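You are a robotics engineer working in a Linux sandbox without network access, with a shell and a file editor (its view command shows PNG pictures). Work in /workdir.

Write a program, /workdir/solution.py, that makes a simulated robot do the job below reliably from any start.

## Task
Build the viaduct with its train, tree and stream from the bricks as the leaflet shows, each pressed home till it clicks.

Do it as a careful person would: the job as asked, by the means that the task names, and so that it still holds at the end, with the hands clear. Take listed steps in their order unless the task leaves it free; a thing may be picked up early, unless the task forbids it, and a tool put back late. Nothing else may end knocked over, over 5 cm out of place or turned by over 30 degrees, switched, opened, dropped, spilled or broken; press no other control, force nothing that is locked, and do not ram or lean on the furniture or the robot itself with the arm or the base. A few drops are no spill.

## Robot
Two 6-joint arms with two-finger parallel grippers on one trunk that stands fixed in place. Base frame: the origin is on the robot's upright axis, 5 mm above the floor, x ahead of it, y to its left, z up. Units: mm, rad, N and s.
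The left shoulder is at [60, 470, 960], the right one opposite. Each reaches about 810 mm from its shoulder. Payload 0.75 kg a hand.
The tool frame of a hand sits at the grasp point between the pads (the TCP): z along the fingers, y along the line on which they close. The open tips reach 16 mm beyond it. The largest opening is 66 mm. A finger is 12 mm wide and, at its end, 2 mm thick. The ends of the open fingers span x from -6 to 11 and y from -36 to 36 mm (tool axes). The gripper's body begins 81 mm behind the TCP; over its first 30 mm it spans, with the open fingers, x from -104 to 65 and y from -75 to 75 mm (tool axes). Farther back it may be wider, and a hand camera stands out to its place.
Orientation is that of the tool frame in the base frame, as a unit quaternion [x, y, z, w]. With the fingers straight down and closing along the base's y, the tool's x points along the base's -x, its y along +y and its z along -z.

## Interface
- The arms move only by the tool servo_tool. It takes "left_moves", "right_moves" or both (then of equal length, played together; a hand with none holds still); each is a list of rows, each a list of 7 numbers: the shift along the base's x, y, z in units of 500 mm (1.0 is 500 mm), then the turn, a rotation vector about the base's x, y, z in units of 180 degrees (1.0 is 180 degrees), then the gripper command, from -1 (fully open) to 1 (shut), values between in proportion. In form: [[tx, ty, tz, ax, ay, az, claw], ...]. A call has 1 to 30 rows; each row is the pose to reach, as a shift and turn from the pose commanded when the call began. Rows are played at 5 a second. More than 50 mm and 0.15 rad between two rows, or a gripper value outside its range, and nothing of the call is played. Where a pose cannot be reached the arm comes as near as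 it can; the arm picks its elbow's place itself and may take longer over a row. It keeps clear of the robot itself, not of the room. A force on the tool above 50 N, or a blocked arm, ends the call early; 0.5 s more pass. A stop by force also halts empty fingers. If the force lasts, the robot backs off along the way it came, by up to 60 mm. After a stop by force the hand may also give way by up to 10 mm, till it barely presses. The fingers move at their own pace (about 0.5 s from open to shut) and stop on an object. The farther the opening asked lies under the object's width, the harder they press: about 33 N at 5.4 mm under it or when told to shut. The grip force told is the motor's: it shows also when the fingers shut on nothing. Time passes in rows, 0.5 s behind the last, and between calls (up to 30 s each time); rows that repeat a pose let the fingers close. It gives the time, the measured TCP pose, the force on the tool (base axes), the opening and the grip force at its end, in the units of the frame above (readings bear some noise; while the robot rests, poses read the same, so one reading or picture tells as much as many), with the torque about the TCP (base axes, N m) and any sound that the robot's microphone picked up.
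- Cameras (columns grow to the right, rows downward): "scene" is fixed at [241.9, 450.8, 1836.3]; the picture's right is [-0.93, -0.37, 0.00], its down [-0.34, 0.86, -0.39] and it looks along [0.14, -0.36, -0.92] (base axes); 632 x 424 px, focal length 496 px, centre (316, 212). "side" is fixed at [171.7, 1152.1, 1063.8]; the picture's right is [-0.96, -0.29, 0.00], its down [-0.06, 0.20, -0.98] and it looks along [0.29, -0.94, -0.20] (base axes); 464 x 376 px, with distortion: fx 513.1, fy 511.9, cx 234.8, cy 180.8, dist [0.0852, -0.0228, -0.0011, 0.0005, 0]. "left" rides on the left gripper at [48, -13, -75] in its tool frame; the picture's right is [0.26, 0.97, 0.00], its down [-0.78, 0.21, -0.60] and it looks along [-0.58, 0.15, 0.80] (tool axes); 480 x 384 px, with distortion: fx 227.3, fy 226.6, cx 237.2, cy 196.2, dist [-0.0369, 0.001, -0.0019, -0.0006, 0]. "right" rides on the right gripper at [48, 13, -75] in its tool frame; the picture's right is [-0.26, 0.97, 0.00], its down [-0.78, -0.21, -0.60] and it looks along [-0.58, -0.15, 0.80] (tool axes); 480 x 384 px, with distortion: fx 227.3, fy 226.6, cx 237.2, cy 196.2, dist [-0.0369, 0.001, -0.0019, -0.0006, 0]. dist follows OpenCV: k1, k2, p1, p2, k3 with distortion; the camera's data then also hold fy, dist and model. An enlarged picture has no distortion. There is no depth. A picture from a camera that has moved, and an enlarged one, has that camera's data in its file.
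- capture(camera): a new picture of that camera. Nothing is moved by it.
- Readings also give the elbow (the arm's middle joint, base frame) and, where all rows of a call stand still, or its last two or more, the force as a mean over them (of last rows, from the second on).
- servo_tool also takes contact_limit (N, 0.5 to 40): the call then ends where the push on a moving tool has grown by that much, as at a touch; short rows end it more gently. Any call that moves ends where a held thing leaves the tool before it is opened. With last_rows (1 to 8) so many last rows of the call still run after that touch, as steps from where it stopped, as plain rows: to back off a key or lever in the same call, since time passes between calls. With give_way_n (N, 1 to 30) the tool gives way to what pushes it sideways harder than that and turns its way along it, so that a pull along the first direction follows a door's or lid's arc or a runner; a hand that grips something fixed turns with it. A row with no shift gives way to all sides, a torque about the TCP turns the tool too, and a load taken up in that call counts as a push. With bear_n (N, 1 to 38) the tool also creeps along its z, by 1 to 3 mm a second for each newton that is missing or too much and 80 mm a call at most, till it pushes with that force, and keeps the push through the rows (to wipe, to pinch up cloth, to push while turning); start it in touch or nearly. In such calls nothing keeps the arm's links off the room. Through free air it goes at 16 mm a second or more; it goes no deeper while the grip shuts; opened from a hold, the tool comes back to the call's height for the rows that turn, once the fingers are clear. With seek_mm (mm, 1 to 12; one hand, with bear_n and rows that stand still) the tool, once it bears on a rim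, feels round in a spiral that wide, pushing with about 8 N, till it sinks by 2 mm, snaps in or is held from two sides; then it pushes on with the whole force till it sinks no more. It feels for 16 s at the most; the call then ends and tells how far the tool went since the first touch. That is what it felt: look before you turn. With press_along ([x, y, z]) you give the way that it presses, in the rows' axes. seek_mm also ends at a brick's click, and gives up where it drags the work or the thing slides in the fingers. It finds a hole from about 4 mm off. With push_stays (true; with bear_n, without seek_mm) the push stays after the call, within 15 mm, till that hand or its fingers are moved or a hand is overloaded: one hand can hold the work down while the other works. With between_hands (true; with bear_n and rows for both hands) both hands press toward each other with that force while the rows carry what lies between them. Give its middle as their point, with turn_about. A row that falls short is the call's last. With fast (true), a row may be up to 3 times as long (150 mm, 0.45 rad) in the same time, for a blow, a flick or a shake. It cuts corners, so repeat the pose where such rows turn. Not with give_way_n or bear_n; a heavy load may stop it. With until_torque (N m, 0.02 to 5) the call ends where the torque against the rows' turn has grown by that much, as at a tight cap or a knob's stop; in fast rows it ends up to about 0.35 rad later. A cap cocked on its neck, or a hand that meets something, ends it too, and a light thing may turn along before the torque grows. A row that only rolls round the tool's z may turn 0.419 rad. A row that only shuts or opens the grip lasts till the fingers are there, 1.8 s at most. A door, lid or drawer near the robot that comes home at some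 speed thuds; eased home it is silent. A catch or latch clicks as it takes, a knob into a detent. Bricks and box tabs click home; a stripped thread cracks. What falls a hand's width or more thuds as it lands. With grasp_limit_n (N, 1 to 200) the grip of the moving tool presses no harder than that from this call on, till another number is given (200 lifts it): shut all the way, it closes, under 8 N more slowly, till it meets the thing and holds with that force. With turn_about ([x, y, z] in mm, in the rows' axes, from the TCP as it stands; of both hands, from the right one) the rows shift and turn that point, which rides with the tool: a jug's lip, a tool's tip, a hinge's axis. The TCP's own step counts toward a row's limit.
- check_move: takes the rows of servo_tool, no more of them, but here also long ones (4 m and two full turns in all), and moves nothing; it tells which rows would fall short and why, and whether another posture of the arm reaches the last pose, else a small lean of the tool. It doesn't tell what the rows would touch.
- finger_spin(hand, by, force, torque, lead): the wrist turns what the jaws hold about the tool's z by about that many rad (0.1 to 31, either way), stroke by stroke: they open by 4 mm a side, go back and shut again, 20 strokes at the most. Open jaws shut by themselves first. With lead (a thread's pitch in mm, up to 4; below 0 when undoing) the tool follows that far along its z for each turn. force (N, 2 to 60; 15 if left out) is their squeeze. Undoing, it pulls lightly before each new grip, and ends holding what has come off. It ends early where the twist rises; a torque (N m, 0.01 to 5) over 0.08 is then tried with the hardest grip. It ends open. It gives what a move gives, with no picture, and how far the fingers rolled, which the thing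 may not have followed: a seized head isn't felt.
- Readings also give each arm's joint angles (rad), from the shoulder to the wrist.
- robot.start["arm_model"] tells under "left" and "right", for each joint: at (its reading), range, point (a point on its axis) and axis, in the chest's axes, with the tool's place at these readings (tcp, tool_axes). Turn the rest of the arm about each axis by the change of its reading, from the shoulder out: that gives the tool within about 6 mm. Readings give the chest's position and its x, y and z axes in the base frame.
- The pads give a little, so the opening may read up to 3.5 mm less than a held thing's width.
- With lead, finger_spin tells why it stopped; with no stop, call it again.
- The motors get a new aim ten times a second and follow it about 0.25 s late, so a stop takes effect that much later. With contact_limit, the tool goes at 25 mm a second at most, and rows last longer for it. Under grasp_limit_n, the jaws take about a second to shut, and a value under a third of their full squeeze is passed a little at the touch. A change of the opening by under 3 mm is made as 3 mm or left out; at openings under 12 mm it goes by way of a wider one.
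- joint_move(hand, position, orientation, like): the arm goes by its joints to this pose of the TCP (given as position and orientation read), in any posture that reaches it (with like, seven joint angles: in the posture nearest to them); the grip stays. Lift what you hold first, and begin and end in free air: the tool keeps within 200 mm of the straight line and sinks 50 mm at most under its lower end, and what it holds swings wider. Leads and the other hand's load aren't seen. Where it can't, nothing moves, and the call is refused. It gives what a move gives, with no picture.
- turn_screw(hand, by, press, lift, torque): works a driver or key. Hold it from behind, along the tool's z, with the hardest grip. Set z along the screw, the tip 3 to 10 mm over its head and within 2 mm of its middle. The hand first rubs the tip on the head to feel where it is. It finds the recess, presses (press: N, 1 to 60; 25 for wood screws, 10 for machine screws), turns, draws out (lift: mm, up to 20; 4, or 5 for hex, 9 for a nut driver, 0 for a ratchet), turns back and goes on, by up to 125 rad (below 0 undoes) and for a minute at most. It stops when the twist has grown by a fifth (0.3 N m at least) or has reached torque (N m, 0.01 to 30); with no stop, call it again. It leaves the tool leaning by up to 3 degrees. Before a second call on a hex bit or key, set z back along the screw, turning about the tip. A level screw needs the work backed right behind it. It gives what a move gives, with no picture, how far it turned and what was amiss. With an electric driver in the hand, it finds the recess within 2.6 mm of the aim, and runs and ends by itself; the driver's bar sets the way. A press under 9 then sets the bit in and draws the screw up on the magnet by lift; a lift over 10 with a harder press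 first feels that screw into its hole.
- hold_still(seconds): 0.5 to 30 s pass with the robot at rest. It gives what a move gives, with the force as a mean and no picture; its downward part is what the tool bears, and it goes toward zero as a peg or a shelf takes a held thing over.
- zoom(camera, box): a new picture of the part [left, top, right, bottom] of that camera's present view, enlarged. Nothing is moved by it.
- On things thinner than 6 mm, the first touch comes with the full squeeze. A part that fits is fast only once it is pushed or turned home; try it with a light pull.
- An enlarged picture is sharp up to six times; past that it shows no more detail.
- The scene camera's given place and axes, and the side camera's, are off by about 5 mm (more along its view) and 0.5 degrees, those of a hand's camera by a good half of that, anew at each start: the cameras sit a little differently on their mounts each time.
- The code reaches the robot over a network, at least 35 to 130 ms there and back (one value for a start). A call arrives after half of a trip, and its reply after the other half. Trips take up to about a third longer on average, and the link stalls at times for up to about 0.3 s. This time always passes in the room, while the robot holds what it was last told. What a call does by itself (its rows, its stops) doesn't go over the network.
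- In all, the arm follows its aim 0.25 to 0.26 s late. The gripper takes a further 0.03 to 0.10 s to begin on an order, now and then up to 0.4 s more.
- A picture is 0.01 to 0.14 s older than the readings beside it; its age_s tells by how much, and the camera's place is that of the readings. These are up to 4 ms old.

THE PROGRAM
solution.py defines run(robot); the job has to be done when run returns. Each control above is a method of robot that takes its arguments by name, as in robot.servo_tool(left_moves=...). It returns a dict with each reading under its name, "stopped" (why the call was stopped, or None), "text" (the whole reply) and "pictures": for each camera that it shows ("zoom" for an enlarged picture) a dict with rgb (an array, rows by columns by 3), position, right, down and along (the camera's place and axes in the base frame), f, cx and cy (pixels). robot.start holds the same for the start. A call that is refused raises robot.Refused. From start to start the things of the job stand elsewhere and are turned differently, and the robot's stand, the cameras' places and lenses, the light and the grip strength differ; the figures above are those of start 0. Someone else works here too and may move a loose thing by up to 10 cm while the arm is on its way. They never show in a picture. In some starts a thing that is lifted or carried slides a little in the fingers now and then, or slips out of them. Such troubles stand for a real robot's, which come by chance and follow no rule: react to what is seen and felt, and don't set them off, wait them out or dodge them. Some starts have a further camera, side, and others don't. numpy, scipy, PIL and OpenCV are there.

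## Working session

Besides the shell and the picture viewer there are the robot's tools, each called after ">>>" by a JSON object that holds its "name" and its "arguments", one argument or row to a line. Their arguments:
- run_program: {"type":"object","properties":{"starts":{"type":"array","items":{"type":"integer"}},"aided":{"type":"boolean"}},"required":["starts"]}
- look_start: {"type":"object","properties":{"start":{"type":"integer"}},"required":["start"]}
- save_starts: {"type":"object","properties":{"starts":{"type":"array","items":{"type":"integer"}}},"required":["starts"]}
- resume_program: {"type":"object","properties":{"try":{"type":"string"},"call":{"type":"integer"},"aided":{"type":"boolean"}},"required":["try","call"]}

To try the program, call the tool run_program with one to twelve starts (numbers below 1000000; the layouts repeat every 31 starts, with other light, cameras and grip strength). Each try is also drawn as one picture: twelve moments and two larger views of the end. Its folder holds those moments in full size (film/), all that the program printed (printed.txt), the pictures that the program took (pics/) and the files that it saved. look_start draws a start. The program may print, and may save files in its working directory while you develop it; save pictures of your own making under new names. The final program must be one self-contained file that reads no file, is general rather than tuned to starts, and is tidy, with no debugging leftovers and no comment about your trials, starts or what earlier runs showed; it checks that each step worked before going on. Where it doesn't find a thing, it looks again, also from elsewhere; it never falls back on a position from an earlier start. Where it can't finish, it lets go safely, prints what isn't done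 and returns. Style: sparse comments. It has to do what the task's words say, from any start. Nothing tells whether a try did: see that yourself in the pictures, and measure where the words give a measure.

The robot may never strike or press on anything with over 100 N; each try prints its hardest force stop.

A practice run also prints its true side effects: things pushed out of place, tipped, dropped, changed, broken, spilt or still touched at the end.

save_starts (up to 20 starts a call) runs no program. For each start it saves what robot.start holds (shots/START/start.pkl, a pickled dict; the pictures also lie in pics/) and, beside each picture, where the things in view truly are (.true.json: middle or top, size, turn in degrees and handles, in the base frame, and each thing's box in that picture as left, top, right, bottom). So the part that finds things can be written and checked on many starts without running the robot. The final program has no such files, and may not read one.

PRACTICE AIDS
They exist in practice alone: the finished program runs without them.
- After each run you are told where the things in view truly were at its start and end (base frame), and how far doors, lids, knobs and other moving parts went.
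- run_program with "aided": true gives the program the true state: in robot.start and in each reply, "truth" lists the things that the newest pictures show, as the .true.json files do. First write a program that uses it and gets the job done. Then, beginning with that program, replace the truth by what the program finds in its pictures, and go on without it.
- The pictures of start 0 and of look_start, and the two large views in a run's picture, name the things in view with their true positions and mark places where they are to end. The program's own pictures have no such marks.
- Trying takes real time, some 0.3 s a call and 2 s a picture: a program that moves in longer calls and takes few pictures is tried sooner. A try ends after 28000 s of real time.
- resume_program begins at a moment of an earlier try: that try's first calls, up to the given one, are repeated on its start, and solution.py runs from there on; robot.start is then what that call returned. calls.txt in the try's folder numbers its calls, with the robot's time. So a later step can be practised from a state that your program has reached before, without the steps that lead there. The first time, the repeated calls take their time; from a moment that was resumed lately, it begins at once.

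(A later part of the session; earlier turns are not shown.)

```bash
cd /workdir && ls && wc -l src/*.py && cat src/g_build.py
```

```text
__pycache__
dev
mk.sh
pics
runs
shots
solution.py
src
start0
  230 src/a_base.py
  198 src/b_vision.py
  264 src/c_arm.py
  386 src/d_survey.py
  195 src/e_sight.py
  258 src/f_plan.py
  404 src/g_build.py
 1935 total
# ---------------------------------------------------------------- building

class Builder:
    def __init__(self, robot):
        self.robot, self.site = robot, Site(TABLE_GUESS)
        self.hands = [Hand(robot, side) for side in ("left", "right")]
        self.uncalibrated = list(self.hands)
        self.placer, self.clicks_before = None, 0
        self.survey_due, self.just_surveyed = True, False

    def prepare(self):
        for hand in self.hands:
            hand.take_command()
            hand.swing(hand.angles(hand.berth))
            hand.parked = True
        self.persist(self.choose_front, "looking over the table")

    def take_stock(self):
        self.clear_hands()
        self.site.survey(self.robot)
        self.just_surveyed = not self.uncalibrated
        while self.uncalibrated:
            self.find_bearings(self.uncalibrated[-1])
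            self.uncalibrated.pop()
        self.search()
        self.survey_due = False

    def look_at(self, hand, spot, turn=0.0, height=170):
        self.call_up(hand)
        x, y = outward = spot - hand.arm.shoulder[:2]
        at = hand.arm.shoulder[:2] + outward * min(norm(outward) - 40, 540) / norm(outward)
        self.travel(hand, grip(np.arctan2(-y, -x) + turn, 0, (*at, self.site.table + height)), OPEN)

    def find_bearings(self, hand):
        """Lets a hand's camera find the fingers, and its own place over the pieces."""
        places = sorted((piece.T[:2, 3] for piece in self.site.loose), key=lambda at: norm(at - hand.arm.shoulder[:2]))
        outlooks = (0, 170, 0.94), (0.7, 140, 0.94), (-0.7, 140, 0.9), (0, 110, 0.85), (0.3, 150, 0.6)
        for turn, height, share in outlooks:
            self.look_at(hand, np.mean(places[:4], 0), turn, height)
            views = [hand.picture(box) for box in (FINGER_VIEW, WHOLE_VIEW, CLOSE_VIEW)]
            with suppress(Trouble):
                hand.mount = locate_fingers(views[0], hand.mount, hand.opening, share)
                return sight_all(hand, views, self.site)
        raise Trouble(f"the {hand.side} camera does not find its bearings")

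    def search(self):
        """Looks with the hands' cameras for the pieces whose studs the scene camera has not found."""
        site = self.site
        for piece in site.fallen():
            self.look_over(piece.T[:2, 3])
        for third in np.array_split(site.spots[site.spots[:, 1].argsort(), :2], 3):
            for part in np.array_split(third[third[:, 0].argsort()], 2):
                if site.missing():
                    self.look_over(part.mean(0))

    def look_over(self, spot):
        hand, z = min(self.hands, key=lambda each: norm(spot - each.arm.shoulder[:2])), self.site.table + BRICK
        self.look_at(hand, spot)
        overview = hand.picture(WHOLE_VIEW)
        views = [hand.picture(box) for box in tiles(overview, z)]
        self.site.find_upright(overview, views, *gather_rings(views, z))

    def choose_front(self):
        base = self.site.base
        base.T = min((base.T @ flat(0, 0, 0, turn) for turn in (0, np.pi)), key=self.effort)
        return True

    def effort(self, T):
        """How hard the model is to build on the base plate taken this way round."""
        site, total = copy(self.site), 0
        site.base = Piece(site.base.name, T)
        site.model, site.loose = [site.base], []
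        for entry in site.to_do:
            target = site.target(*entry)
            way = cheapest(Planner(site, self.hands, target, target).ways_to_place())
            total += way.cost ** 2 if way else 1000
            site.model.append(target)
        return total

    def build(self):
        site = self.site
        for _ in range(len(STEPS) + 12):
            name, silent = site.to_do[0][0], self.unclicked()
            self.persist(self.bring, f"setting the {name} in place")
            self.persist(self.press_home, f"pressing the {name} home")
            if self.unclicked() > (silent if site.to_do else 0):
                self.persist(self.press_over, "pressing the model together")
            if not site.to_do:
                return
        raise Trouble("too many pieces would not go home")

    def clicks(self):
        return sum(hand.clicks for hand in self.hands)

    def clicked(self):
        return self.clicks() > self.clicks_before

    def unclicked(self):
        """How many pieces of the model have not been heard to click, or have popped up since."""
        return len(self.site.model) - 1 - self.clicks()

    def persist(self, action, what):
        """Repeats an action until it tells that it is done, with a new survey after any trouble."""
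        for _ in range(16):
            try:
                if self.survey_due:
                    self.take_stock()
                if action():
                    return
            except MISHAPS as trouble:
                print(f"While {what}: {trouble}. Looking again.")
                self.survey_due = True
        raise Trouble(f"{what} failed")

    def bring(self):
        """Brings the next piece one move nearer to its place; tells whether it is there."""
        move = next(filter(None, next_moves(self.site, self.hands)), None)
        if not move:
            raise Trouble("none is seen within reach")
        try:
            return self.approach(move) and self.perform(move)
        except MISHAPS:
            move.piece.lost = True
            self.site.setbacks.append((move.end if move.hand.held else move.piece.T) @ move.grasp)
            raise

    def perform(self, move):
        touch = move.piece.T @ move.grasp
        if move.purpose in ("drag", "shove"):
            self.drag(move)
        else:
            self.lift(move)
            if move.purpose == "place":
                self.place(move)
            else:
                self.set_down(move.hand, move.end)
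        if move.piece is self.site.base or is_rough(move):
            self.site.setbacks.append(touch)
            self.survey_due = True
        return move.purpose == "place"

    def clear_hands(self):
        for hand in self.hands:
            if not hand.parked:
                hand.slide(shift(z=HOVER) @ hand.tip())
                hand.take_command()
                if hand.held and hand.opening > 4:
                    with suppress(Trouble):
                        self.set_down(hand, hand.refuge)
                hand.held = None
                self.park(hand)

    def park(self, hand):
        if not hand.parked:
            self.travel(hand, hand.berth, OPEN)
            hand.parked = True

    def call_up(self, hand):
        for other in self.hands:
            if other is not hand:
                self.park(other)

    def travel(self, hand, goal, opening):
        """Goes by the lowest free way to the goal, or to the lowest free place above it."""
        relief, points = self.site.relief(without=[hand.held]), hand_points(max(opening, hand.opening))
        if hand.held:
            points = np.r_[points, carry(hand.hold, piece_points(hand.held))]
        raised = np.array([shift(z=z) for z in range(0, 300, 5)]) @ goal
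        start, goal = hand.tip(), raised[(relief.gap(raised, points, True) > 0).argmax()]
        for level in np.arange(min(start[2, 3], goal[2, 3]), 1100, 15):
            up, over = (shift(z=max(0, level - T[2, 3])) @ T for T in (start, goal))
            way = np.linspace(hand.angles(up), hand.angles(over), 40)
            if relief.gap(np.array([hand.tip(q) for q in way]), points, True).min() > 6:
                break
        hand.asked = opening
        stops = hand.line(start, up) + [way[-1]] + hand.line(over, goal)
        hand.swing(*stops)

    def approach(self, move):
        """Brings the fingers just above a piece by the hand's camera; tells whether the move still suits it."""
        hand, piece = move.hand, move.piece
        self.call_up(hand)
        self.travel(hand, shift(z=HOVER) @ piece.T @ move.grasp, PICK_OPENING)
        if is_rough(move):
            return True
        last_in_view = shift(z=34 / max(-move.grasp[2, 0], 0.2)) @ piece.T @ move.grasp
        if hand.tip()[2, 3] > last_in_view[2, 3]:
            hand.slide(last_in_view)
        for least_fit in (FAIR_FIT, POOR_FIT, POOR_FIT):
            before = piece.T
            sight_piece(hand, piece, self.site, least_fit)
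            above = shift(z=piece.top + 8 - move.grasp[2, 3]) @ piece.T @ move.grasp
            if norm((piece.T - before)[:3, 3]) > 6 or hand.arm.room(hand.angles(piece.T @ move.grasp)) < 0.02:
                return False
            if norm((hand.tip() - above)[:2, 3]) < 6:
                break
            hand.slide(above)
        return True

    def lift(self, move):
        hand, piece = move.hand, move.piece
        hand.reach(piece.T @ move.grasp, 2.5 if piece.height == BRICK else 1.2)
        hand.open_to(0)
        if not (4 if isinstance(piece, Fallen) else 27) < hand.opening < 34:
            hand.open_to(PICK_OPENING)
            raise Trouble("the fingers did not get hold of it")
        x, _, z, _, lean, _ = untwist(inv(hand.tip()) @ piece.T @ move.grasp)
        hand.held, hand.hold = piece, twist((x, 0, z, 0, lean, 0)) @ inv(move.grasp)
        hand.holds, hand.refuge = [hand.hold], piece.T if move.purpose == "place" else move.end
        hand.slide(shift(z=HOVER) @ hand.tip())

    def set_down(self, hand, T):
        self.travel(hand, shift(z=10) @ T @ inv(hand.hold), 0)
        hand.slide(shift(z=-0.5) @ T @ inv(hand.hold))
        self.let_go(hand, T, PICK_OPENING)

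    def cramped(self, tip):
        """Whether fingers at this pose have the base plate's studs close beside them, where they would wedge."""
        return self.site.base.distance(tip[:3, 3]) < 6 and tip[2, 3] > self.site.table + PLATE

    def let_go(self, hand, T, opening):
        hand.held.T, hand.held.lost = T, False
        hand.held, place = None, hand.tip()
        if self.cramped(place):
            hand.open_to(hand.opening + 3.2)
            hand.slide(shift(z=9) @ place)
        hand.open_to(opening)
        hand.slide(shift(z=HOVER + min((T - place @ hand.hold)[2, 3] + STUD, 0)) @ place)

    def drag(self, move):
        hand, piece = move.hand, move.piece
        start, end, force = piece.T @ move.grasp, move.end @ move.grasp, 4 if move.purpose == "drag" else 0
        hand.open_to(0)
        hand.reach(shift(z=9) @ start, 3)
        path = [shift(z=z) @ start for z in (5, 2.5, 1, 0)] + list(np.linspace(start, end, 12))
        hand.follow(hand.q, [hand.angles(T) + min(k, force) * hand.give() for k, T in enumerate(path)])
        piece.T = hand.tip() @ inv(move.grasp)
        piece.T = flat(*piece.T[:2, 3], self.site.table, yaw_of(move.end))
        self.site.move_model(self.site.base.T)
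        hand.slide(shift(z=HOVER) @ hand.tip())

    def sight_model(self, hand, view, body, others, leap=0):
        """The model's pose in the camera. Its studs all look alike, so a large shift calls for a new survey."""
        before, trusted, self.just_surveyed = self.site.base.T, self.just_surveyed, False
        M, spot = sight(hand, view, body, others, 0 if trusted else leap), hand.tip()[:3, 3]
        if norm(carry(self.site.base.T @ inv(before), spot) - spot) > 5.3 and not trusted:
            raise Trouble("the model has moved")
        return M

    def offset(self, hand, seat, leap=0):
        """The pose of the held piece relative to its place in the model, from one picture."""
        if hand.opening < 20:
            raise Trouble("it slipped out of the fingers")
        view = hand.picture(CLOSE_VIEW)
        hold, quality = measure_hold(hand, view)
        if quality < POOR_FIT:
            raise Trouble("it lies askew in the fingers")
        hand.note_hold(hold)
        hand.held.T = hand.tip() @ hold
        return inv(hand.mount @ self.sight_model(hand, view, self.site.model, self.site.loose, leap) @ seat) @ hold

    def place(self, move):
        site, hand, piece = self.site, move.hand, move.piece
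        seat, target = inv(site.base.T) @ move.end, Piece(piece.name, move.end)
        aside = site.free_side(target)

        def aim(height, away):
            return site.base.T @ seat @ shift(*aside * away, height) @ inv(hand.hold)

        self.clicks_before, joints = self.clicks(), site.joints(target)
        try:
            self.lower(hand, seat, aim)
            self.peck(hand, seat, aim, joints)
        except MISHAPS:
            # A piece that may have sunk or slipped onto its studs is left there, or it would take the model up with it.
            wide, _, height = misses(inv(site.base.T @ seat) @ hand.tip() @ hand.hold, joints)
            clear = height > STUD + 1 or wide > (2.5 if height > STUD - 1 else PITCH)
            if clear and hand.opening > 20 and not self.clicked():
                raise
        site.add(piece, site.base.T @ seat)
        self.placer = hand
        self.let_go(hand, piece.T, RELEASE_OPENING)

    def lower(self, hand, seat, aim):
        self.travel(hand, aim(25, 6), 0)
        height = self.offset(hand, seat, leap=1)[2, 3]
        while height > 30:
            hand.slide(aim(height - 15, 6))
            height = min(self.offset(hand, seat)[2, 3], height - 15)
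        hand.slide(aim(10, 5))
        self.offset(hand, seat)

    def peck(self, hand, seat, aim, joints):
        """Dabs the held piece on its studs until it sinks onto them, and presses it down."""
        def pressed_in():
            for force in (min(12 + 1.7 * len(joints), 24), 30):
                hand.press(force)
                proud = 0 if self.clicked() else misses(self.offset(hand, seat), joints)[1]
                if not 2.4 < proud < STUD - 0.4:
                    break
            return proud < 3

        goal, unloaded, start = (7.5, 2), hand.force[2], self.site.base.T @ seat
        for count in range(40):
            hand.dab(aim(*goal))
            load = max(hand.force[2] - unloaded - 1, 0)
            wide, highest, height = misses(self.offset(hand, seat), joints)
            if height > 15 or load > (12 if height > 8 else 25):
                raise Trouble("something is in the way")
            resting = height < STUD + 0.7 or height < STUD + 2 and load > 3
            if highest < STUD - 0.25 and wide < 2 or resting and wide < 0.45 + 0.02 * count:
                if self.cramped(aim(STUD, 0)) or pressed_in():
                    return
            elif wide > 9 or norm((self.site.base.T @ seat - start)[:3, 3]) > 20:
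                break
            else:
                hand.correct(aim(goal[0] + resting * load / 2, goal[1]))
                if wide < 3 or count > 1:
                    goal = 2.1, 0.2
        raise Trouble("it does not find its studs")

    def seating(self, hand, piece):
        """The pose of the newest piece of the model relative to its place, and how well that fits the picture."""
        view, rest = hand.picture(CLOSE_VIEW), self.site.model[:-1]
        M = self.sight_model(hand, view, rest, self.site.loose + [piece]) @ piece.seat
        piece.T = self.site.base.T @ piece.seat
        changes = [shift(*change) for change in grid((-4, 0, 4), (-4, 0, 4), [STUD])]
        found, quality = search_piece(view, M, piece, spread(0.3, 0.3, 2, 0.03, 0.03, 0.01), changes, rest)
        # Depth is hard to see, so a pose in line with the studs beneath is preferred wherever it fits at all.
        in_line, in_line_quality = fit_piece(view, M, piece, spread(0.03, 0.03, 2, 0.01, 0.01, 0.003), rest)
        return inv(M) @ (in_line if in_line_quality > 0.5 else found), quality

    def press_home(self):
        """Presses on the newest piece with the fingertips until it clicks; one that is off its studs is set anew."""
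        site, hand, piece = self.site, self.placer, self.site.model[-1]
        if not hand:
            return True
        if hand.parked:
            self.call_up(hand)
            self.travel(hand, shift(z=HOVER) @ piece.T @ inv(hand.hold), RELEASE_OPENING)
        joints = site.joints(piece)
        x = joints[:, 0]
        ends = [x.mean()] * 2 if np.ptp(x) < 20 else [x.min() + 8, x.max() - 8]
        for at, force in zip([x.mean()] + ends * 3, (18, 24, 24, 30, 30, None)):
            offset, quality = self.seating(hand, piece)
            wide, highest, _ = misses(offset, joints)
            absent = quality < FAIR_FIT or highest < -STUD
            astray = absent or wide > 2.2 and highest > 2.5
            if self.clicked() and highest < 3 or astray or not force:
                break
            spot = carry(piece.T @ offset, piece.flat_top(at))
            self.poke(hand, pose((piece.T @ inv(hand.hold))[:3, :3], spot), force)
        self.placer = None
        if not self.clicked() and (astray or highest > 2.5):
            site.take_back(flat(*(piece.T @ offset)[:2, 3], piece.T[2, 3] + STUD, yaw_of(piece.T @ offset)))
            if absent:
                raise Trouble("it is not on its studs")
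        return True

    def press_over(self):
        """Presses on the free tops of the model, the newest first, until every piece has clicked."""
        site = self.site
        for piece in site.model[:0:-1]:
            move = self.unclicked() > 0 and Planner(site, self.hands, piece, piece).press()
            if move:
                self.call_up(move.hand)
                self.travel(move.hand, shift(z=24) @ piece.T @ move.grasp, RELEASE_OPENING)
                with suppress(Trouble):
                    sight(move.hand, move.hand.picture(CLOSE_VIEW), site.model, site.loose, leap=0)
                self.poke(move.hand, piece.T @ move.grasp, 24)
        return True

    def poke(self, hand, touch, force):
        hand.asked = 0
        hand.reach(shift(z=10) @ touch, 3)
        hand.follow(hand.q, [hand.angles(shift(z=z) @ touch) for z in (5, 2, 0)])
        hand.press(force)
        hand.slide(shift(z=24) @ touch)
        hand.open_to(RELEASE_OPENING)


def is_rough(move):
    """Whether a move is made by the scene camera alone, with an outcome that has to be looked at."""
    return move.purpose == "shove" or isinstance(move.piece, Fallen)


def misses(offset, joints):
    """How far a piece with this offset from its place is beside its studs, and above them at most and on average."""
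    moved = carry(offset, joints) - joints
    return norm(moved[:, :2]).max(), moved[:, 2].max(), moved[:, 2].mean()


def run(robot):
    builder = Builder(robot)
    try:
        builder.prepare()
        builder.build()
    except Trouble as trouble:
        print(f"Not finished: {trouble}. Still to add: {', '.join(entry[0] for entry in builder.site.to_do)}.")
    for _ in range(3):
        with suppress(*MISHAPS):
            builder.clear_hands()
    if builder.unclicked() > 0:
        print(f"{builder.unclicked()} of the pieces in the model did not click home.")
```

```bash
cd /workdir && cat src/a_base.py src/c_arm.py
```

```text
"""Builds the brick viaduct of the leaflet with two arms, guided by the studs that the cameras see.

Lengths are in mm. A piece's frame lies at the middle of its underside, x along its length.
A hand's tip frame has the tool's axes and lies between the ends of the fingers.
"""
from collections import Counter, namedtuple
from contextlib import suppress
from copy import copy

import cv2
import numpy as np
from numpy.linalg import inv
from scipy.optimize import linear_sum_assignment
from scipy.sparse.csgraph import connected_components
from scipy.spatial import cKDTree
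from scipy.spatial.transform import Rotation

PITCH, BRICK, PLATE, STUD = 16.0, 19.2, 6.4, 4.0
STUD_RADII = (4.7, 3.1)

Kind = namedtuple("Kind", "columns rows height colour shape")
KINDS = {
    "base plate": Kind(14, 6, PLATE, (90, 160, 80), "box"),
    "beige brick": Kind(2, 2, BRICK, (235, 220, 175), "box"),
    "grey brick": Kind(2, 2, BRICK, (170, 170, 175), "box"),
    "arch": Kind(6, 2, BRICK, (235, 220, 175), "arch"),
    "deck plate": Kind(4, 2, PLATE, (90, 90, 95), "box"),
    "yellow brick": Kind(3, 2, BRICK, (240, 175, 30), "box"),
    "black brick": Kind(4, 2, BRICK, (50, 45, 45), "box"),
    "red brick": Kind(2, 2, BRICK, (215, 40, 35), "box"),
    "red slope": Kind(2, 2, BRICK, (215, 40, 35), "slope"),
    "white plate": Kind(3, 2, PLATE, (245, 250, 255), "box"),
    "blue plate": Kind(3, 2, PLATE, (70, 100, 195), "box"),
    "brown round brick": Kind(2, 2, BRICK, (115, 75, 50), "round"),
    "lime round brick": Kind(2, 2, BRICK, (195, 225, 90), "round"),
}
GLARE = np.array([225.0, 195.0, 175.0])

# The leaflet's steps. Each piece: its middle in studs from the base plate's front left corner,
# the height of its underside above the plate, and its quarter turns.
DECK = 3 * BRICK + PLATE
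LEAFLET = [
    [("beige brick", column, 4, 0, 0) for column in (1, 7, 13)],
    [("grey brick", column, 4, BRICK, 0) for column in (1, 7, 13)],
    [("arch", column, 4, 2 * BRICK, 0) for column in (4, 10)],
    [("deck plate", column, 4, 3 * BRICK, 0) for column in (3, 7, 11)],
    [("yellow brick", 3.5, 4, DECK, 0), ("black brick", 8, 4, DECK, 0)],
    [("red brick", 7, 4, DECK + BRICK, 0), ("red slope", 9, 4, DECK + BRICK, 0)],
    [("white plate", 6.5, 4, DECK + 2 * BRICK, 0)],
    [("blue plate", 4, 1.5, 0, 1), ("brown round brick", 10, 1, 0, 0)],
    [("lime round brick", 10, 1, BRICK, 0)],
]
STEPS = [entry for step in LEAFLET for entry in step]

WORKSPACE = np.array([[200.0, -560.0], [780.0, 740.0]])
TABLE_GUESS = 740.0
TRUNK_FRONT, TRUNK_TOP = 192.0, 852.0
LEAFLET_GAP, LEAFLET_SLOPE, LEAFLET_HEIGHT = 20.0, 3.0, 330.0

OPEN, PICK_OPENING, RELEASE_OPENING = 66.0, 46.0, 40.0
HOVER = 38.0
WHOLE_VIEW, CLOSE_VIEW, FINGER_VIEW = [0, 0, 480, 384], [80, 0, 400, 256], [100, 60, 380, 284]
GOOD_FIT, FAIR_FIT, POOR_FIT = 0.75, 0.58, 0.4
RELAY_COST = 6.0
BRINK, SHARED = 7.0, 100.0
TIP_IN_TOOL = (3.0, 0.0, 16.0)
STIFFNESS = 230e3
JOINTS = [0, 1, 3, 4, 5, 6]
DEG = np.pi / 180


class Trouble(Exception):
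    """A step did not work out."""


# A picture with too little in it can also end in a fit that has no solution.
MISHAPS = (Trouble, ValueError, IndexError, cv2.error)


# ---------------------------------------------------------------- geometry

def rot(vector):
    return cv2.Rodrigues(np.asarray(vector, float))[0]


def rotvec(R):
    return Rotation.from_matrix(R).as_rotvec()


def pose(R, p=(0, 0, 0)):
    T = np.eye(4)
    T[:3, :3], T[:3, 3] = R, p
    return T


def shift(x=0.0, y=0.0, z=0.0):
    return pose(np.eye(3), (x, y, z))


def flat(x, y, z, yaw):
    return pose(rot((0, 0, yaw)), (x, y, z))


def twist(six):
    return pose(rot(six[3:]), six[:3])


def untwist(T):
    return np.r_[T[:3, 3], rotvec(T[:3, :3])]


def carry(T, points):
    return points @ T[:3, :3].T + T[:3, 3]


def yaw_of(T):
    return np.arctan2(T[1, 0], T[0, 0])


def norm(vectors):
    return np.linalg.norm(vectors, axis=-1)


def grid(*axes):
    return np.stack(np.meshgrid(*axes, indexing="ij"), -1).reshape(-1, len(axes)).astype(float)


def toward(eye, points, z):
    """Where the lines of sight through the points are at height z."""
    return eye + (points - eye) * (z - eye[2]) / (points[..., 2:] - eye[2])


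def along(a, b, spacing=2.0, margin=1.5):
    """Points on the segment a-b, and its direction at each."""
    a, b = np.array(a, float), np.array(b, float)
    length = norm(b - a)
    steps = np.linspace(margin, length - margin, max(2, int(length / spacing)))
    direction = np.tile((b - a) / length, (len(steps), 1))
    return a + steps[:, None] * direction, direction


class Piece:
    def __init__(self, name, T):
        self.name, self.T, self.kind, self.seat = name, T, KINDS[name], np.eye(4)
        columns, rows, self.height = self.kind[:3]
        self.lost = False
        self.half = np.array([columns, rows]) * PITCH / 2 - 0.2
        self.top, self.colour = self.height + STUD, np.log(np.array(self.kind.colour) + 15.0)
        self.studs = grid((np.arange(columns) - (columns - 1) / 2) * PITCH,
                          (np.arange(rows) - (rows - 1) / 2) * PITCH, [self.top])
        self.turns = (0, 1, 2, 3) if columns == rows else (0, 2)
        if self.kind.shape == "slope":
            self.studs, self.turns = self.studs[:2], (0,)

    def profile(self):
        a, h = self.half[0], self.height
        front = [(a, h / 4), (0, h)] if self.kind.shape == "slope" else [(a, h)]
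        return np.array([(-a, 0), (a, 0), *front, (-a, h)])

    def flat_top(self, x):
        """The spot nearest to x, between the rows of studs, where the fingertips can press."""
        return np.array([min(x, self.studs[:, 0].max() + 5), 0, self.height + 1])

    def solids(self):
        """Sets of points whose hulls make up the body and the studs."""
        (a, b), h = self.half, self.height
        circle = np.array([(np.cos(angle), np.sin(angle), z) for angle in np.arange(0, 360, 20) * DEG for z in (0, 1)])
        profiles = [self.profile()]
        if self.kind.shape == "arch":
            leg = np.array([(a, 0), (a - PITCH, 0), (a - 2 * PITCH, h), (a, h)])
            profiles = [leg, leg * (-1, 1), grid((-a, a), (0.7 * h, h))]
        body = [np.array([(x, y, z) for x, z in profile for y in (-b, b)]) for profile in profiles]
        if self.kind.shape == "round":
            body = [circle * (a, b, h)]
        return body + [stud + circle * (STUD_RADII[0], STUD_RADII[0], -STUD) for stud in self.studs]

    def edges(self, eye):
        """Points and directions of the body's edges that face an eye (in the piece's frame)."""
        (a, b), h = self.half, self.height
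        if self.kind.shape == "round":
            angle = np.arange(0, 360, 6) * DEG
            angle = angle[np.abs(np.sin(2 * angle)) < 0.7]
            out = np.c_[np.cos(angle), np.sin(angle), 0 * angle]
            ahead, facing = out[:, [1, 0, 2]] * (-1, 1, 0), out @ eye > a + 2
            near = h * (eye[2] > 0)
            return np.r_[out * a + (0, 0, near), out[facing] * a + (0, 0, h - near)], np.r_[ahead, ahead[facing]]
        corners = self.profile()
        ahead = np.roll(corners, -1, 0) - corners
        facing = ((eye[[0, 2]] - corners) * ahead[:, ::-1] * (1, -1)).sum(1) > 0
        lines = []
        for i, ((x, z), (dx, dz)) in enumerate(zip(corners, ahead)):
            if facing[i] or facing[i - 1]:
                lines.append(along((x, -b, z), (x, b, z)))
            for y in (-b, b):
                side_seen = eye[1] * np.sign(y) > b + 8 and (i or self.kind.shape != "arch")
                if facing[i] or side_seen:
                    lines.append(along((x, y, z), (x + dx, y, z + dz)))
        return tuple(np.vstack(part) for part in zip(*lines))

    def hides(self, eye, points, margin=1.0):
        """Which of the points the piece hides from the eye."""
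        to_own = inv(self.T)
        return blocked(carry(to_own, eye), carry(to_own, points),
                       np.r_[-self.half - margin, 0.5], np.r_[self.half + margin, self.height + 1])

    def distance(self, points):
        local = carry(inv(self.T), points)
        outside = np.abs(local - (0, 0, self.top / 2)) - np.r_[self.half, self.top / 2]
        return norm(np.maximum(outside, 0)) + np.minimum(outside.max(-1), 0)


class Fallen(Piece):
    """A piece that is turned over by a rotation vector, taken as the upright box that it fills."""

    def __init__(self, name, T, turn):
        super().__init__(name, T)
        self.itself, points = Piece(name, None), np.vstack(self.solids()) @ rot(turn).T
        low, size = points.min(0), np.ptp(points, axis=0)
        self.inner = pose(rot(turn), -low - size * (0.5, 0.5, 0))
        self.half, self.height, self.top = size[:2] / 2, size[2], size[2]


def blocked(eye, points, low, high):
    """Whether the lines from the eye to the points pass through a box."""
    ray = points - eye + 1e-9
    a, b = (low - eye) / ray, (high - eye) / ray
    enter, leave = np.minimum(a, b).max(-1), np.maximum(a, b).min(-1)
    return (enter < leave) & (enter < 1) & (leave > 0)


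# ---------------------------------------------------------------- arms

class Arm:
    """The kinematics of one arm, as its motors read."""

    def __init__(self, model, chest):
        self.at = np.array(model["at"])[JOINTS]
        self.limits = np.array(model["range"])[JOINTS]
        self.points = carry(chest, np.array(model["point"])[JOINTS])
        axes = np.array(model["axis"])[JOINTS] @ chest[:3, :3].T
        self.axes = axes / norm(axes)[:, None]
        self.home = chest @ pose(Rotation.from_matrix(np.transpose(model["tool_axes"])).as_matrix(), model["tcp"])
        self.shoulder, elbow, wrist = self.points[[1, 2, 4]]
        self.links = norm(np.array([elbow - self.shoulder, wrist - elbow, self.home[:3, 3] - wrist]))
        self.signs = np.sign([self.axes[0, 2], 1, 1, self.axes[3] @ (wrist - elbow), 1,
                              self.axes[5] @ self.home[:3, 2]])
        self.zero = np.zeros(6)
        self.zero = self.at - self.angles(self.home)

    def frames(self, q):
        T, frames = np.eye(4), []
        for axis, point, turn in zip(self.axes, self.points, q - self.at):
            R = rot(axis * turn)
            T = T @ pose(R, point - R @ point)
            frames.append(T)
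        return frames

    def tool(self, q):
        return self.frames(q)[-1] @ self.home

    def jacobian(self, q, point):
        frames = self.frames(q)
        axes = np.array([T[:3, :3] @ axis for T, axis in zip(frames, self.axes)])
        points = np.array([carry(T, p) for T, p in zip(frames, self.points)])
        return np.r_[np.cross(axes, point - points).T, axes.T]

    def angles(self, T):
        """Joint angles, elbow up, for tool poses (any leading shape)."""
        upper, fore, hand = self.links
        x, y, z = np.moveaxis(T[..., :3, 3] - hand * T[..., :3, 2] - self.shoulder, -1, 0)
        swing, far = np.arctan2(y, x), np.sqrt(x * x + y * y + z * z)
        bend = np.arccos(np.clip((far ** 2 - upper ** 2 - fore ** 2) / (2 * upper * fore), -1, np.cos(0.27)))
        lean = np.arctan2(np.hypot(x, y), z) - np.arctan2(fore * np.sin(bend), upper + fore * np.cos(bend))
        c, s, cf, sf = (f(a)[..., None] for a in (swing, lean + bend) for f in (np.cos, np.sin))
        outward, across = c * T[..., 0, :3] + s * T[..., 1, :3], c * T[..., 1, :3] - s * T[..., 0, :3]
        under, ahead = cf * outward - sf * T[..., 2, :3], sf * outward + cf * T[..., 2, :3]
        wrist = (np.arctan2(across[..., 2], under[..., 2]), np.arccos(np.clip(ahead[..., 2], -1, 1)),
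                 np.arctan2(ahead[..., 1], -ahead[..., 0]))
        return np.stack((swing, lean, bend) + wrist, -1) * self.signs + self.zero

    def room(self, q):
        """The angle left to the nearest joint limit, straight elbow or straight wrist."""
        to_limits = np.minimum(q - self.limits[:, 0], self.limits[:, 1] - q).min(-1)
        return np.minimum(to_limits, np.minimum((q[..., 2] - self.zero[2] - 0.3) / 2.5, q[..., 4] - 0.2))


class Hand:
    """Moves one hand, and learns from its camera where the fingers truly are."""

    # Unknown errors: offsets and gains of the joints, the arm's seat, the tool, and a rest that changes with posture.
    SIGMAS = np.r_[0.015, 0.015, 0.02, 0.04, 0.04, 0.04, [0.005] * 6,
                   9, 9, 15, 0.01, 0.01, 0.01, 1, 1, 1, 0.005, 0.005, 0.005, 1, 1, 1, 0.004, 0.004, 0.004]

    def __init__(self, robot, side):
        self.robot, self.side, self.clicks = robot, side, 0
        start = robot.start
        self.arm = Arm(start["arm_model"][side], pose(np.eye(3), start["chest position"]))
        self.errors, self.doubt = np.zeros(len(self.SIGMAS)), spread(*self.SIGMAS)
        self.read(start)
        self.lens = View(start["pictures"][side])
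        self.mount = inv(self.tip()) @ self.lens.T
        self.lens.clear = cv2.rectangle(0 * self.lens.clear, CLOSE_VIEW[:2], CLOSE_VIEW[2:], 1, cv2.FILLED)
        mask_fingers(self.lens, self.mount, 2 * PITCH)
        self.command, self.asked, self.last_look = self.q, OPEN, self.q
        self.friction = np.c_[[0.0015, 0.012, 0.007, 0.004, 0.004, 0.002], np.full(6, 0.01), np.zeros(6)]
        self.friction_doubt = np.tile(spread(0.003, 0.012, 0.003), (6, 1, 1))
        self.sense, self.trim = np.zeros(6), np.zeros(6)
        outward = np.sign(self.arm.shoulder[1])
        self.berth = grip(outward * np.pi / 2, 0, (50, outward * 250, 1010))
        self.held = self.hold = self.holds = self.refuge = None
        self.parked = False

    def read(self, reply):
        self.reply = reply
        q = np.array(reply[self.side + "_joint angles"])[JOINTS]
        p = self.arm.tool(q)[:3, 3]
        J = self.arm.jacobian(q, p)[:3]
        self.q = q + J.T @ np.linalg.solve(J @ J.T + 100 ** 2 * np.eye(3), reply[self.side + "_position"] - p)
        self.opening = reply[self.side + "_gripper_width"]
        self.force = np.array(reply[self.side + "_contact_force"])
        self.listen(reply)

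    def listen(self, reply):
        heard = str(reply.get("heard"))
        self.clicks += heard.count("click") - heard.count("pop")

    def flaws(self, errors):
        offsets, gains, seat, tool, rest = errors.reshape(5, 6)
        seat = shift(*self.arm.shoulder) @ twist(seat) @ shift(*-self.arm.shoulder)
        return offsets - gains * self.arm.at, 1 + gains, seat, shift(*TIP_IN_TOOL) @ twist(tool + rest)

    def tip(self, q=None, errors=None):
        offsets, gains, seat, fingers = self.flaws(self.errors if errors is None else errors)
        return seat @ self.arm.tool(offsets + gains * (self.q if q is None else q)) @ fingers

    def angles(self, tips):
        offsets, gains, seat, fingers = self.flaws(self.errors)
        return (self.arm.angles(inv(seat) @ tips @ inv(fingers)) - offsets) / gains

    def send(self, commands):
        """Plays joint commands as rows."""
        rows, start = [], self.arm.tool(self.command)
        commands = np.clip(commands, *(self.arm.limits + (0.004, -0.004)).T)
        for q in commands:
            T = self.arm.tool(q)
            turn = rotvec(T[:3, :3] @ start[:3, :3].T)
            rows.append(np.r_[(T - start)[:3, 3] / 500, turn / np.pi, 1 - 2 * self.asked / OPEN].tolist())
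        try:
            self.read(self.robot.servo_tool(**{self.side + "_moves": rows}))
        except self.robot.Refused as refusal:
            raise Trouble(str(refusal)) from refusal
        self.command, self.parked = commands[-1], False
        if self.reply["stopped"]:
            self.command = self.q
            raise Trouble(self.reply["stopped"])
        if "out of reach" in self.reply["text"]:
            raise Trouble("the arm fell short")

    def take_command(self):
        """Sets the commanded pose outright, since rows only tell changes to it."""
        q = self.angles(shift(z=15) @ self.tip())
        T = self.arm.tool(q)
        try:
            self.read(self.robot.joint_move(hand=self.side, position=T[:3, 3].tolist(),
                                            orientation=Rotation.from_matrix(T[:3, :3]).as_quat().tolist(),
                                            like=np.insert(q, 2, 0).tolist()))
            self.command = q
        except self.robot.Refused:
            pass

    def loads(self, q):
        """What holds each joint back: friction against its last motion, weight, and a steady rest."""
        return np.c_[self.sense, self.arm.jacobian(q, self.arm.tool(q)[:3, 3])[2] / 400, np.ones(6)]

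    def follow(self, before, path):
        """Leads each joint along the path by as much as it is held back."""
        commands = []
        for q in path:
            self.sense = np.clip(self.sense + (q - before) / 0.002, -1, 1)
            commands.append(q + self.trim + (self.loads(q) * self.friction).sum(1))
            before = q
        commands = self.divided([self.command] + commands)
        for k in range(0, len(commands), 30):
            self.send(commands[k:k + 30])

    def divided(self, stops, stride=49, turn=0.148):
        path = []
        for start, end in zip(stops, stops[1:]):
            poses = [self.arm.tool(start + (end - start) * t) for t in np.linspace(0, 1, 5)]
            steps = np.array([untwist(inv(a) @ b) for a, b in zip(poses, poses[1:])])
            count = int(4 * max(norm(steps[:, :3]).max() / stride, norm(steps[:, 3:]).max() / turn)) + 1
            path += [start + (end - start) * (k + 1) / count for k in range(count)]
        return path

    def swing(self, *stops):
        """Goes through joint postures in free air, eases into the last and notes the lag left there."""
        path = [self.q] + self.divided((self.q,) + stops, 42, 0.135)
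        last = path[-1] - path[-2]
        self.trim = np.zeros(6)
        self.follow(self.q, path[1:-1] + [path[-1] - part * last for part in (0.35, 0.08, 0)])
        loads = self.loads(self.q)
        surprise = self.command - self.q - (loads * self.friction).sum(1)
        pull = np.einsum("jab,jb->ja", self.friction_doubt, loads)
        gain = pull / ((pull * loads).sum(1, keepdims=True) + 0.004 ** 2)
        self.friction += gain * np.clip(surprise, -0.03, 0.03)[:, None]
        self.friction_doubt += spread(0.0001, 0.0005, 0.0002) - gain[:, :, None] * pull[:, None]

    def line(self, start, end):
        """Joint postures on the straight way from one tip pose to another."""
        count = int(np.ceil(norm((end - start)[:3, 3]) / 40))
        return [self.angles(shift(*(start - end)[:3, 3] * k / count) @ end) for k in range(count)][::-1]

    def slide(self, end):
        self.swing(*self.line(self.tip(), end))

    def nearest(self, tip):
        """Joint angles for a pose close by, with the wrist making up for a small lag of the first joint."""
        step = self.angles(tip) - self.angles(self.tip())
        lag = step[0] if abs(step[0]) < 0.005 else 0
        J = self.arm.jacobian(self.q, carry(tip, np.array([0, 0, 6]))) * np.c_[[1, 1, 1, 10, 10, 60]]
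        return self.q + step + lag * np.r_[-1, np.linalg.pinv(J[:, 1:]) @ J[:, 0]]

    def dab(self, tip):
        """Lifts the hand clear and lets it down to a pose: sticky joints cannot make a small step."""
        straight_up = shift(z=max((tip - self.tip())[2, 3] + 10, 4)) @ self.tip()
        self.follow(self.q, [self.nearest(T) for T in [straight_up] + [shift(z=z) @ tip for z in (10.5, 6, 2.5, 0)]])

    def correct(self, tip):
        self.trim = np.clip(self.trim + 0.5 * (self.nearest(tip) - self.q), -0.025, 0.025)

    def reach(self, tip, leeway):
        self.slide(tip)
        for _ in range(6):
            miss = (self.tip() - tip)[:3, 3]
            if abs(miss[2]) < leeway and norm(miss[:2]) < 2.5:
                break
            self.correct(tip)
            self.dab(tip)

    def give(self):
        """The lead of the joints that presses the tip straight down with one newton."""
        return -self.arm.jacobian(self.q, (self.arm.tool(self.q) @ shift(*TIP_IN_TOOL))[:3, 3])[2] / STIFFNESS

    def press(self, force):
        """Presses down, then eases off until the hand bears only its own weight."""
        self.sense = np.zeros(6)
        slack, push = self.q + (self.loads(self.q) * self.friction).sum(1), force * self.give()
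        self.send(self.divided([self.command + push * part for part in (0, 0.4, 0.8, 1, 1, 0.3)] + [slack]))

    def open_to(self, opening):
        self.asked = opening
        self.send([self.command])

    def note_hold(self, hold):
        """Keeps a steady value of the hold: a piece may slide and pitch in the pads, but springs back sideways."""
        self.holds.append(hold)
        changes = np.array([untwist(each @ inv(self.holds[0])) for each in self.holds[1:]])
        steady = np.where((1, 0, 1, 0, 1, self.held.kind.shape == "round"),
                          np.median(changes[-3:], 0), np.median(changes[:3], 0))
        self.hold = twist(steady) @ self.holds[0]

    def picture(self, box):
        reply = self.robot.zoom(camera=self.side, box=box)
        self.listen(reply)
        view = View(reply["pictures"]["zoom"])
        view.T = self.camera()
        mask_fingers(view, self.mount, self.opening)
        return view

    def camera(self, errors=None):
        return self.tip(errors=errors) @ self.mount

    def expect(self, T):
        """The pose in the camera of a frame T, and how it changes with the arm's errors."""
        fade = np.exp(-norm((self.q - self.last_look) * (1, 1, 1, 0.5, 0.5, 0.2)) / 2)
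        keep = np.r_[np.ones(24), np.full(6, fade)]
        self.errors, self.last_look = self.errors * keep, self.q
        self.doubt = self.doubt * np.outer(keep, keep) + spread(*self.SIGMAS) * (1 - keep ** 2)
        M = inv(self.camera()) @ T
        nudges = np.diag(self.SIGMAS) * 0.01
        H = np.array([untwist(inv(M) @ inv(self.camera(self.errors + d)) @ T) for d in nudges]).T
        return M, H / np.diag(nudges)

    def learn(self, H, prior, six, covariance):
        gain = self.doubt @ H.T @ inv(prior)
        self.errors = self.errors + gain @ six
        self.doubt = self.doubt - gain @ (prior - covariance) @ gain.T


def grip(heading, lean, at=(0, 0, 0)):
    """The tip's pose with the camera toward the heading and the wrist leaning that way."""
    return pose(rot((0, 0, heading)) @ rot((0, lean, 0)) @ np.diag([1.0, -1, -1]), at)
```

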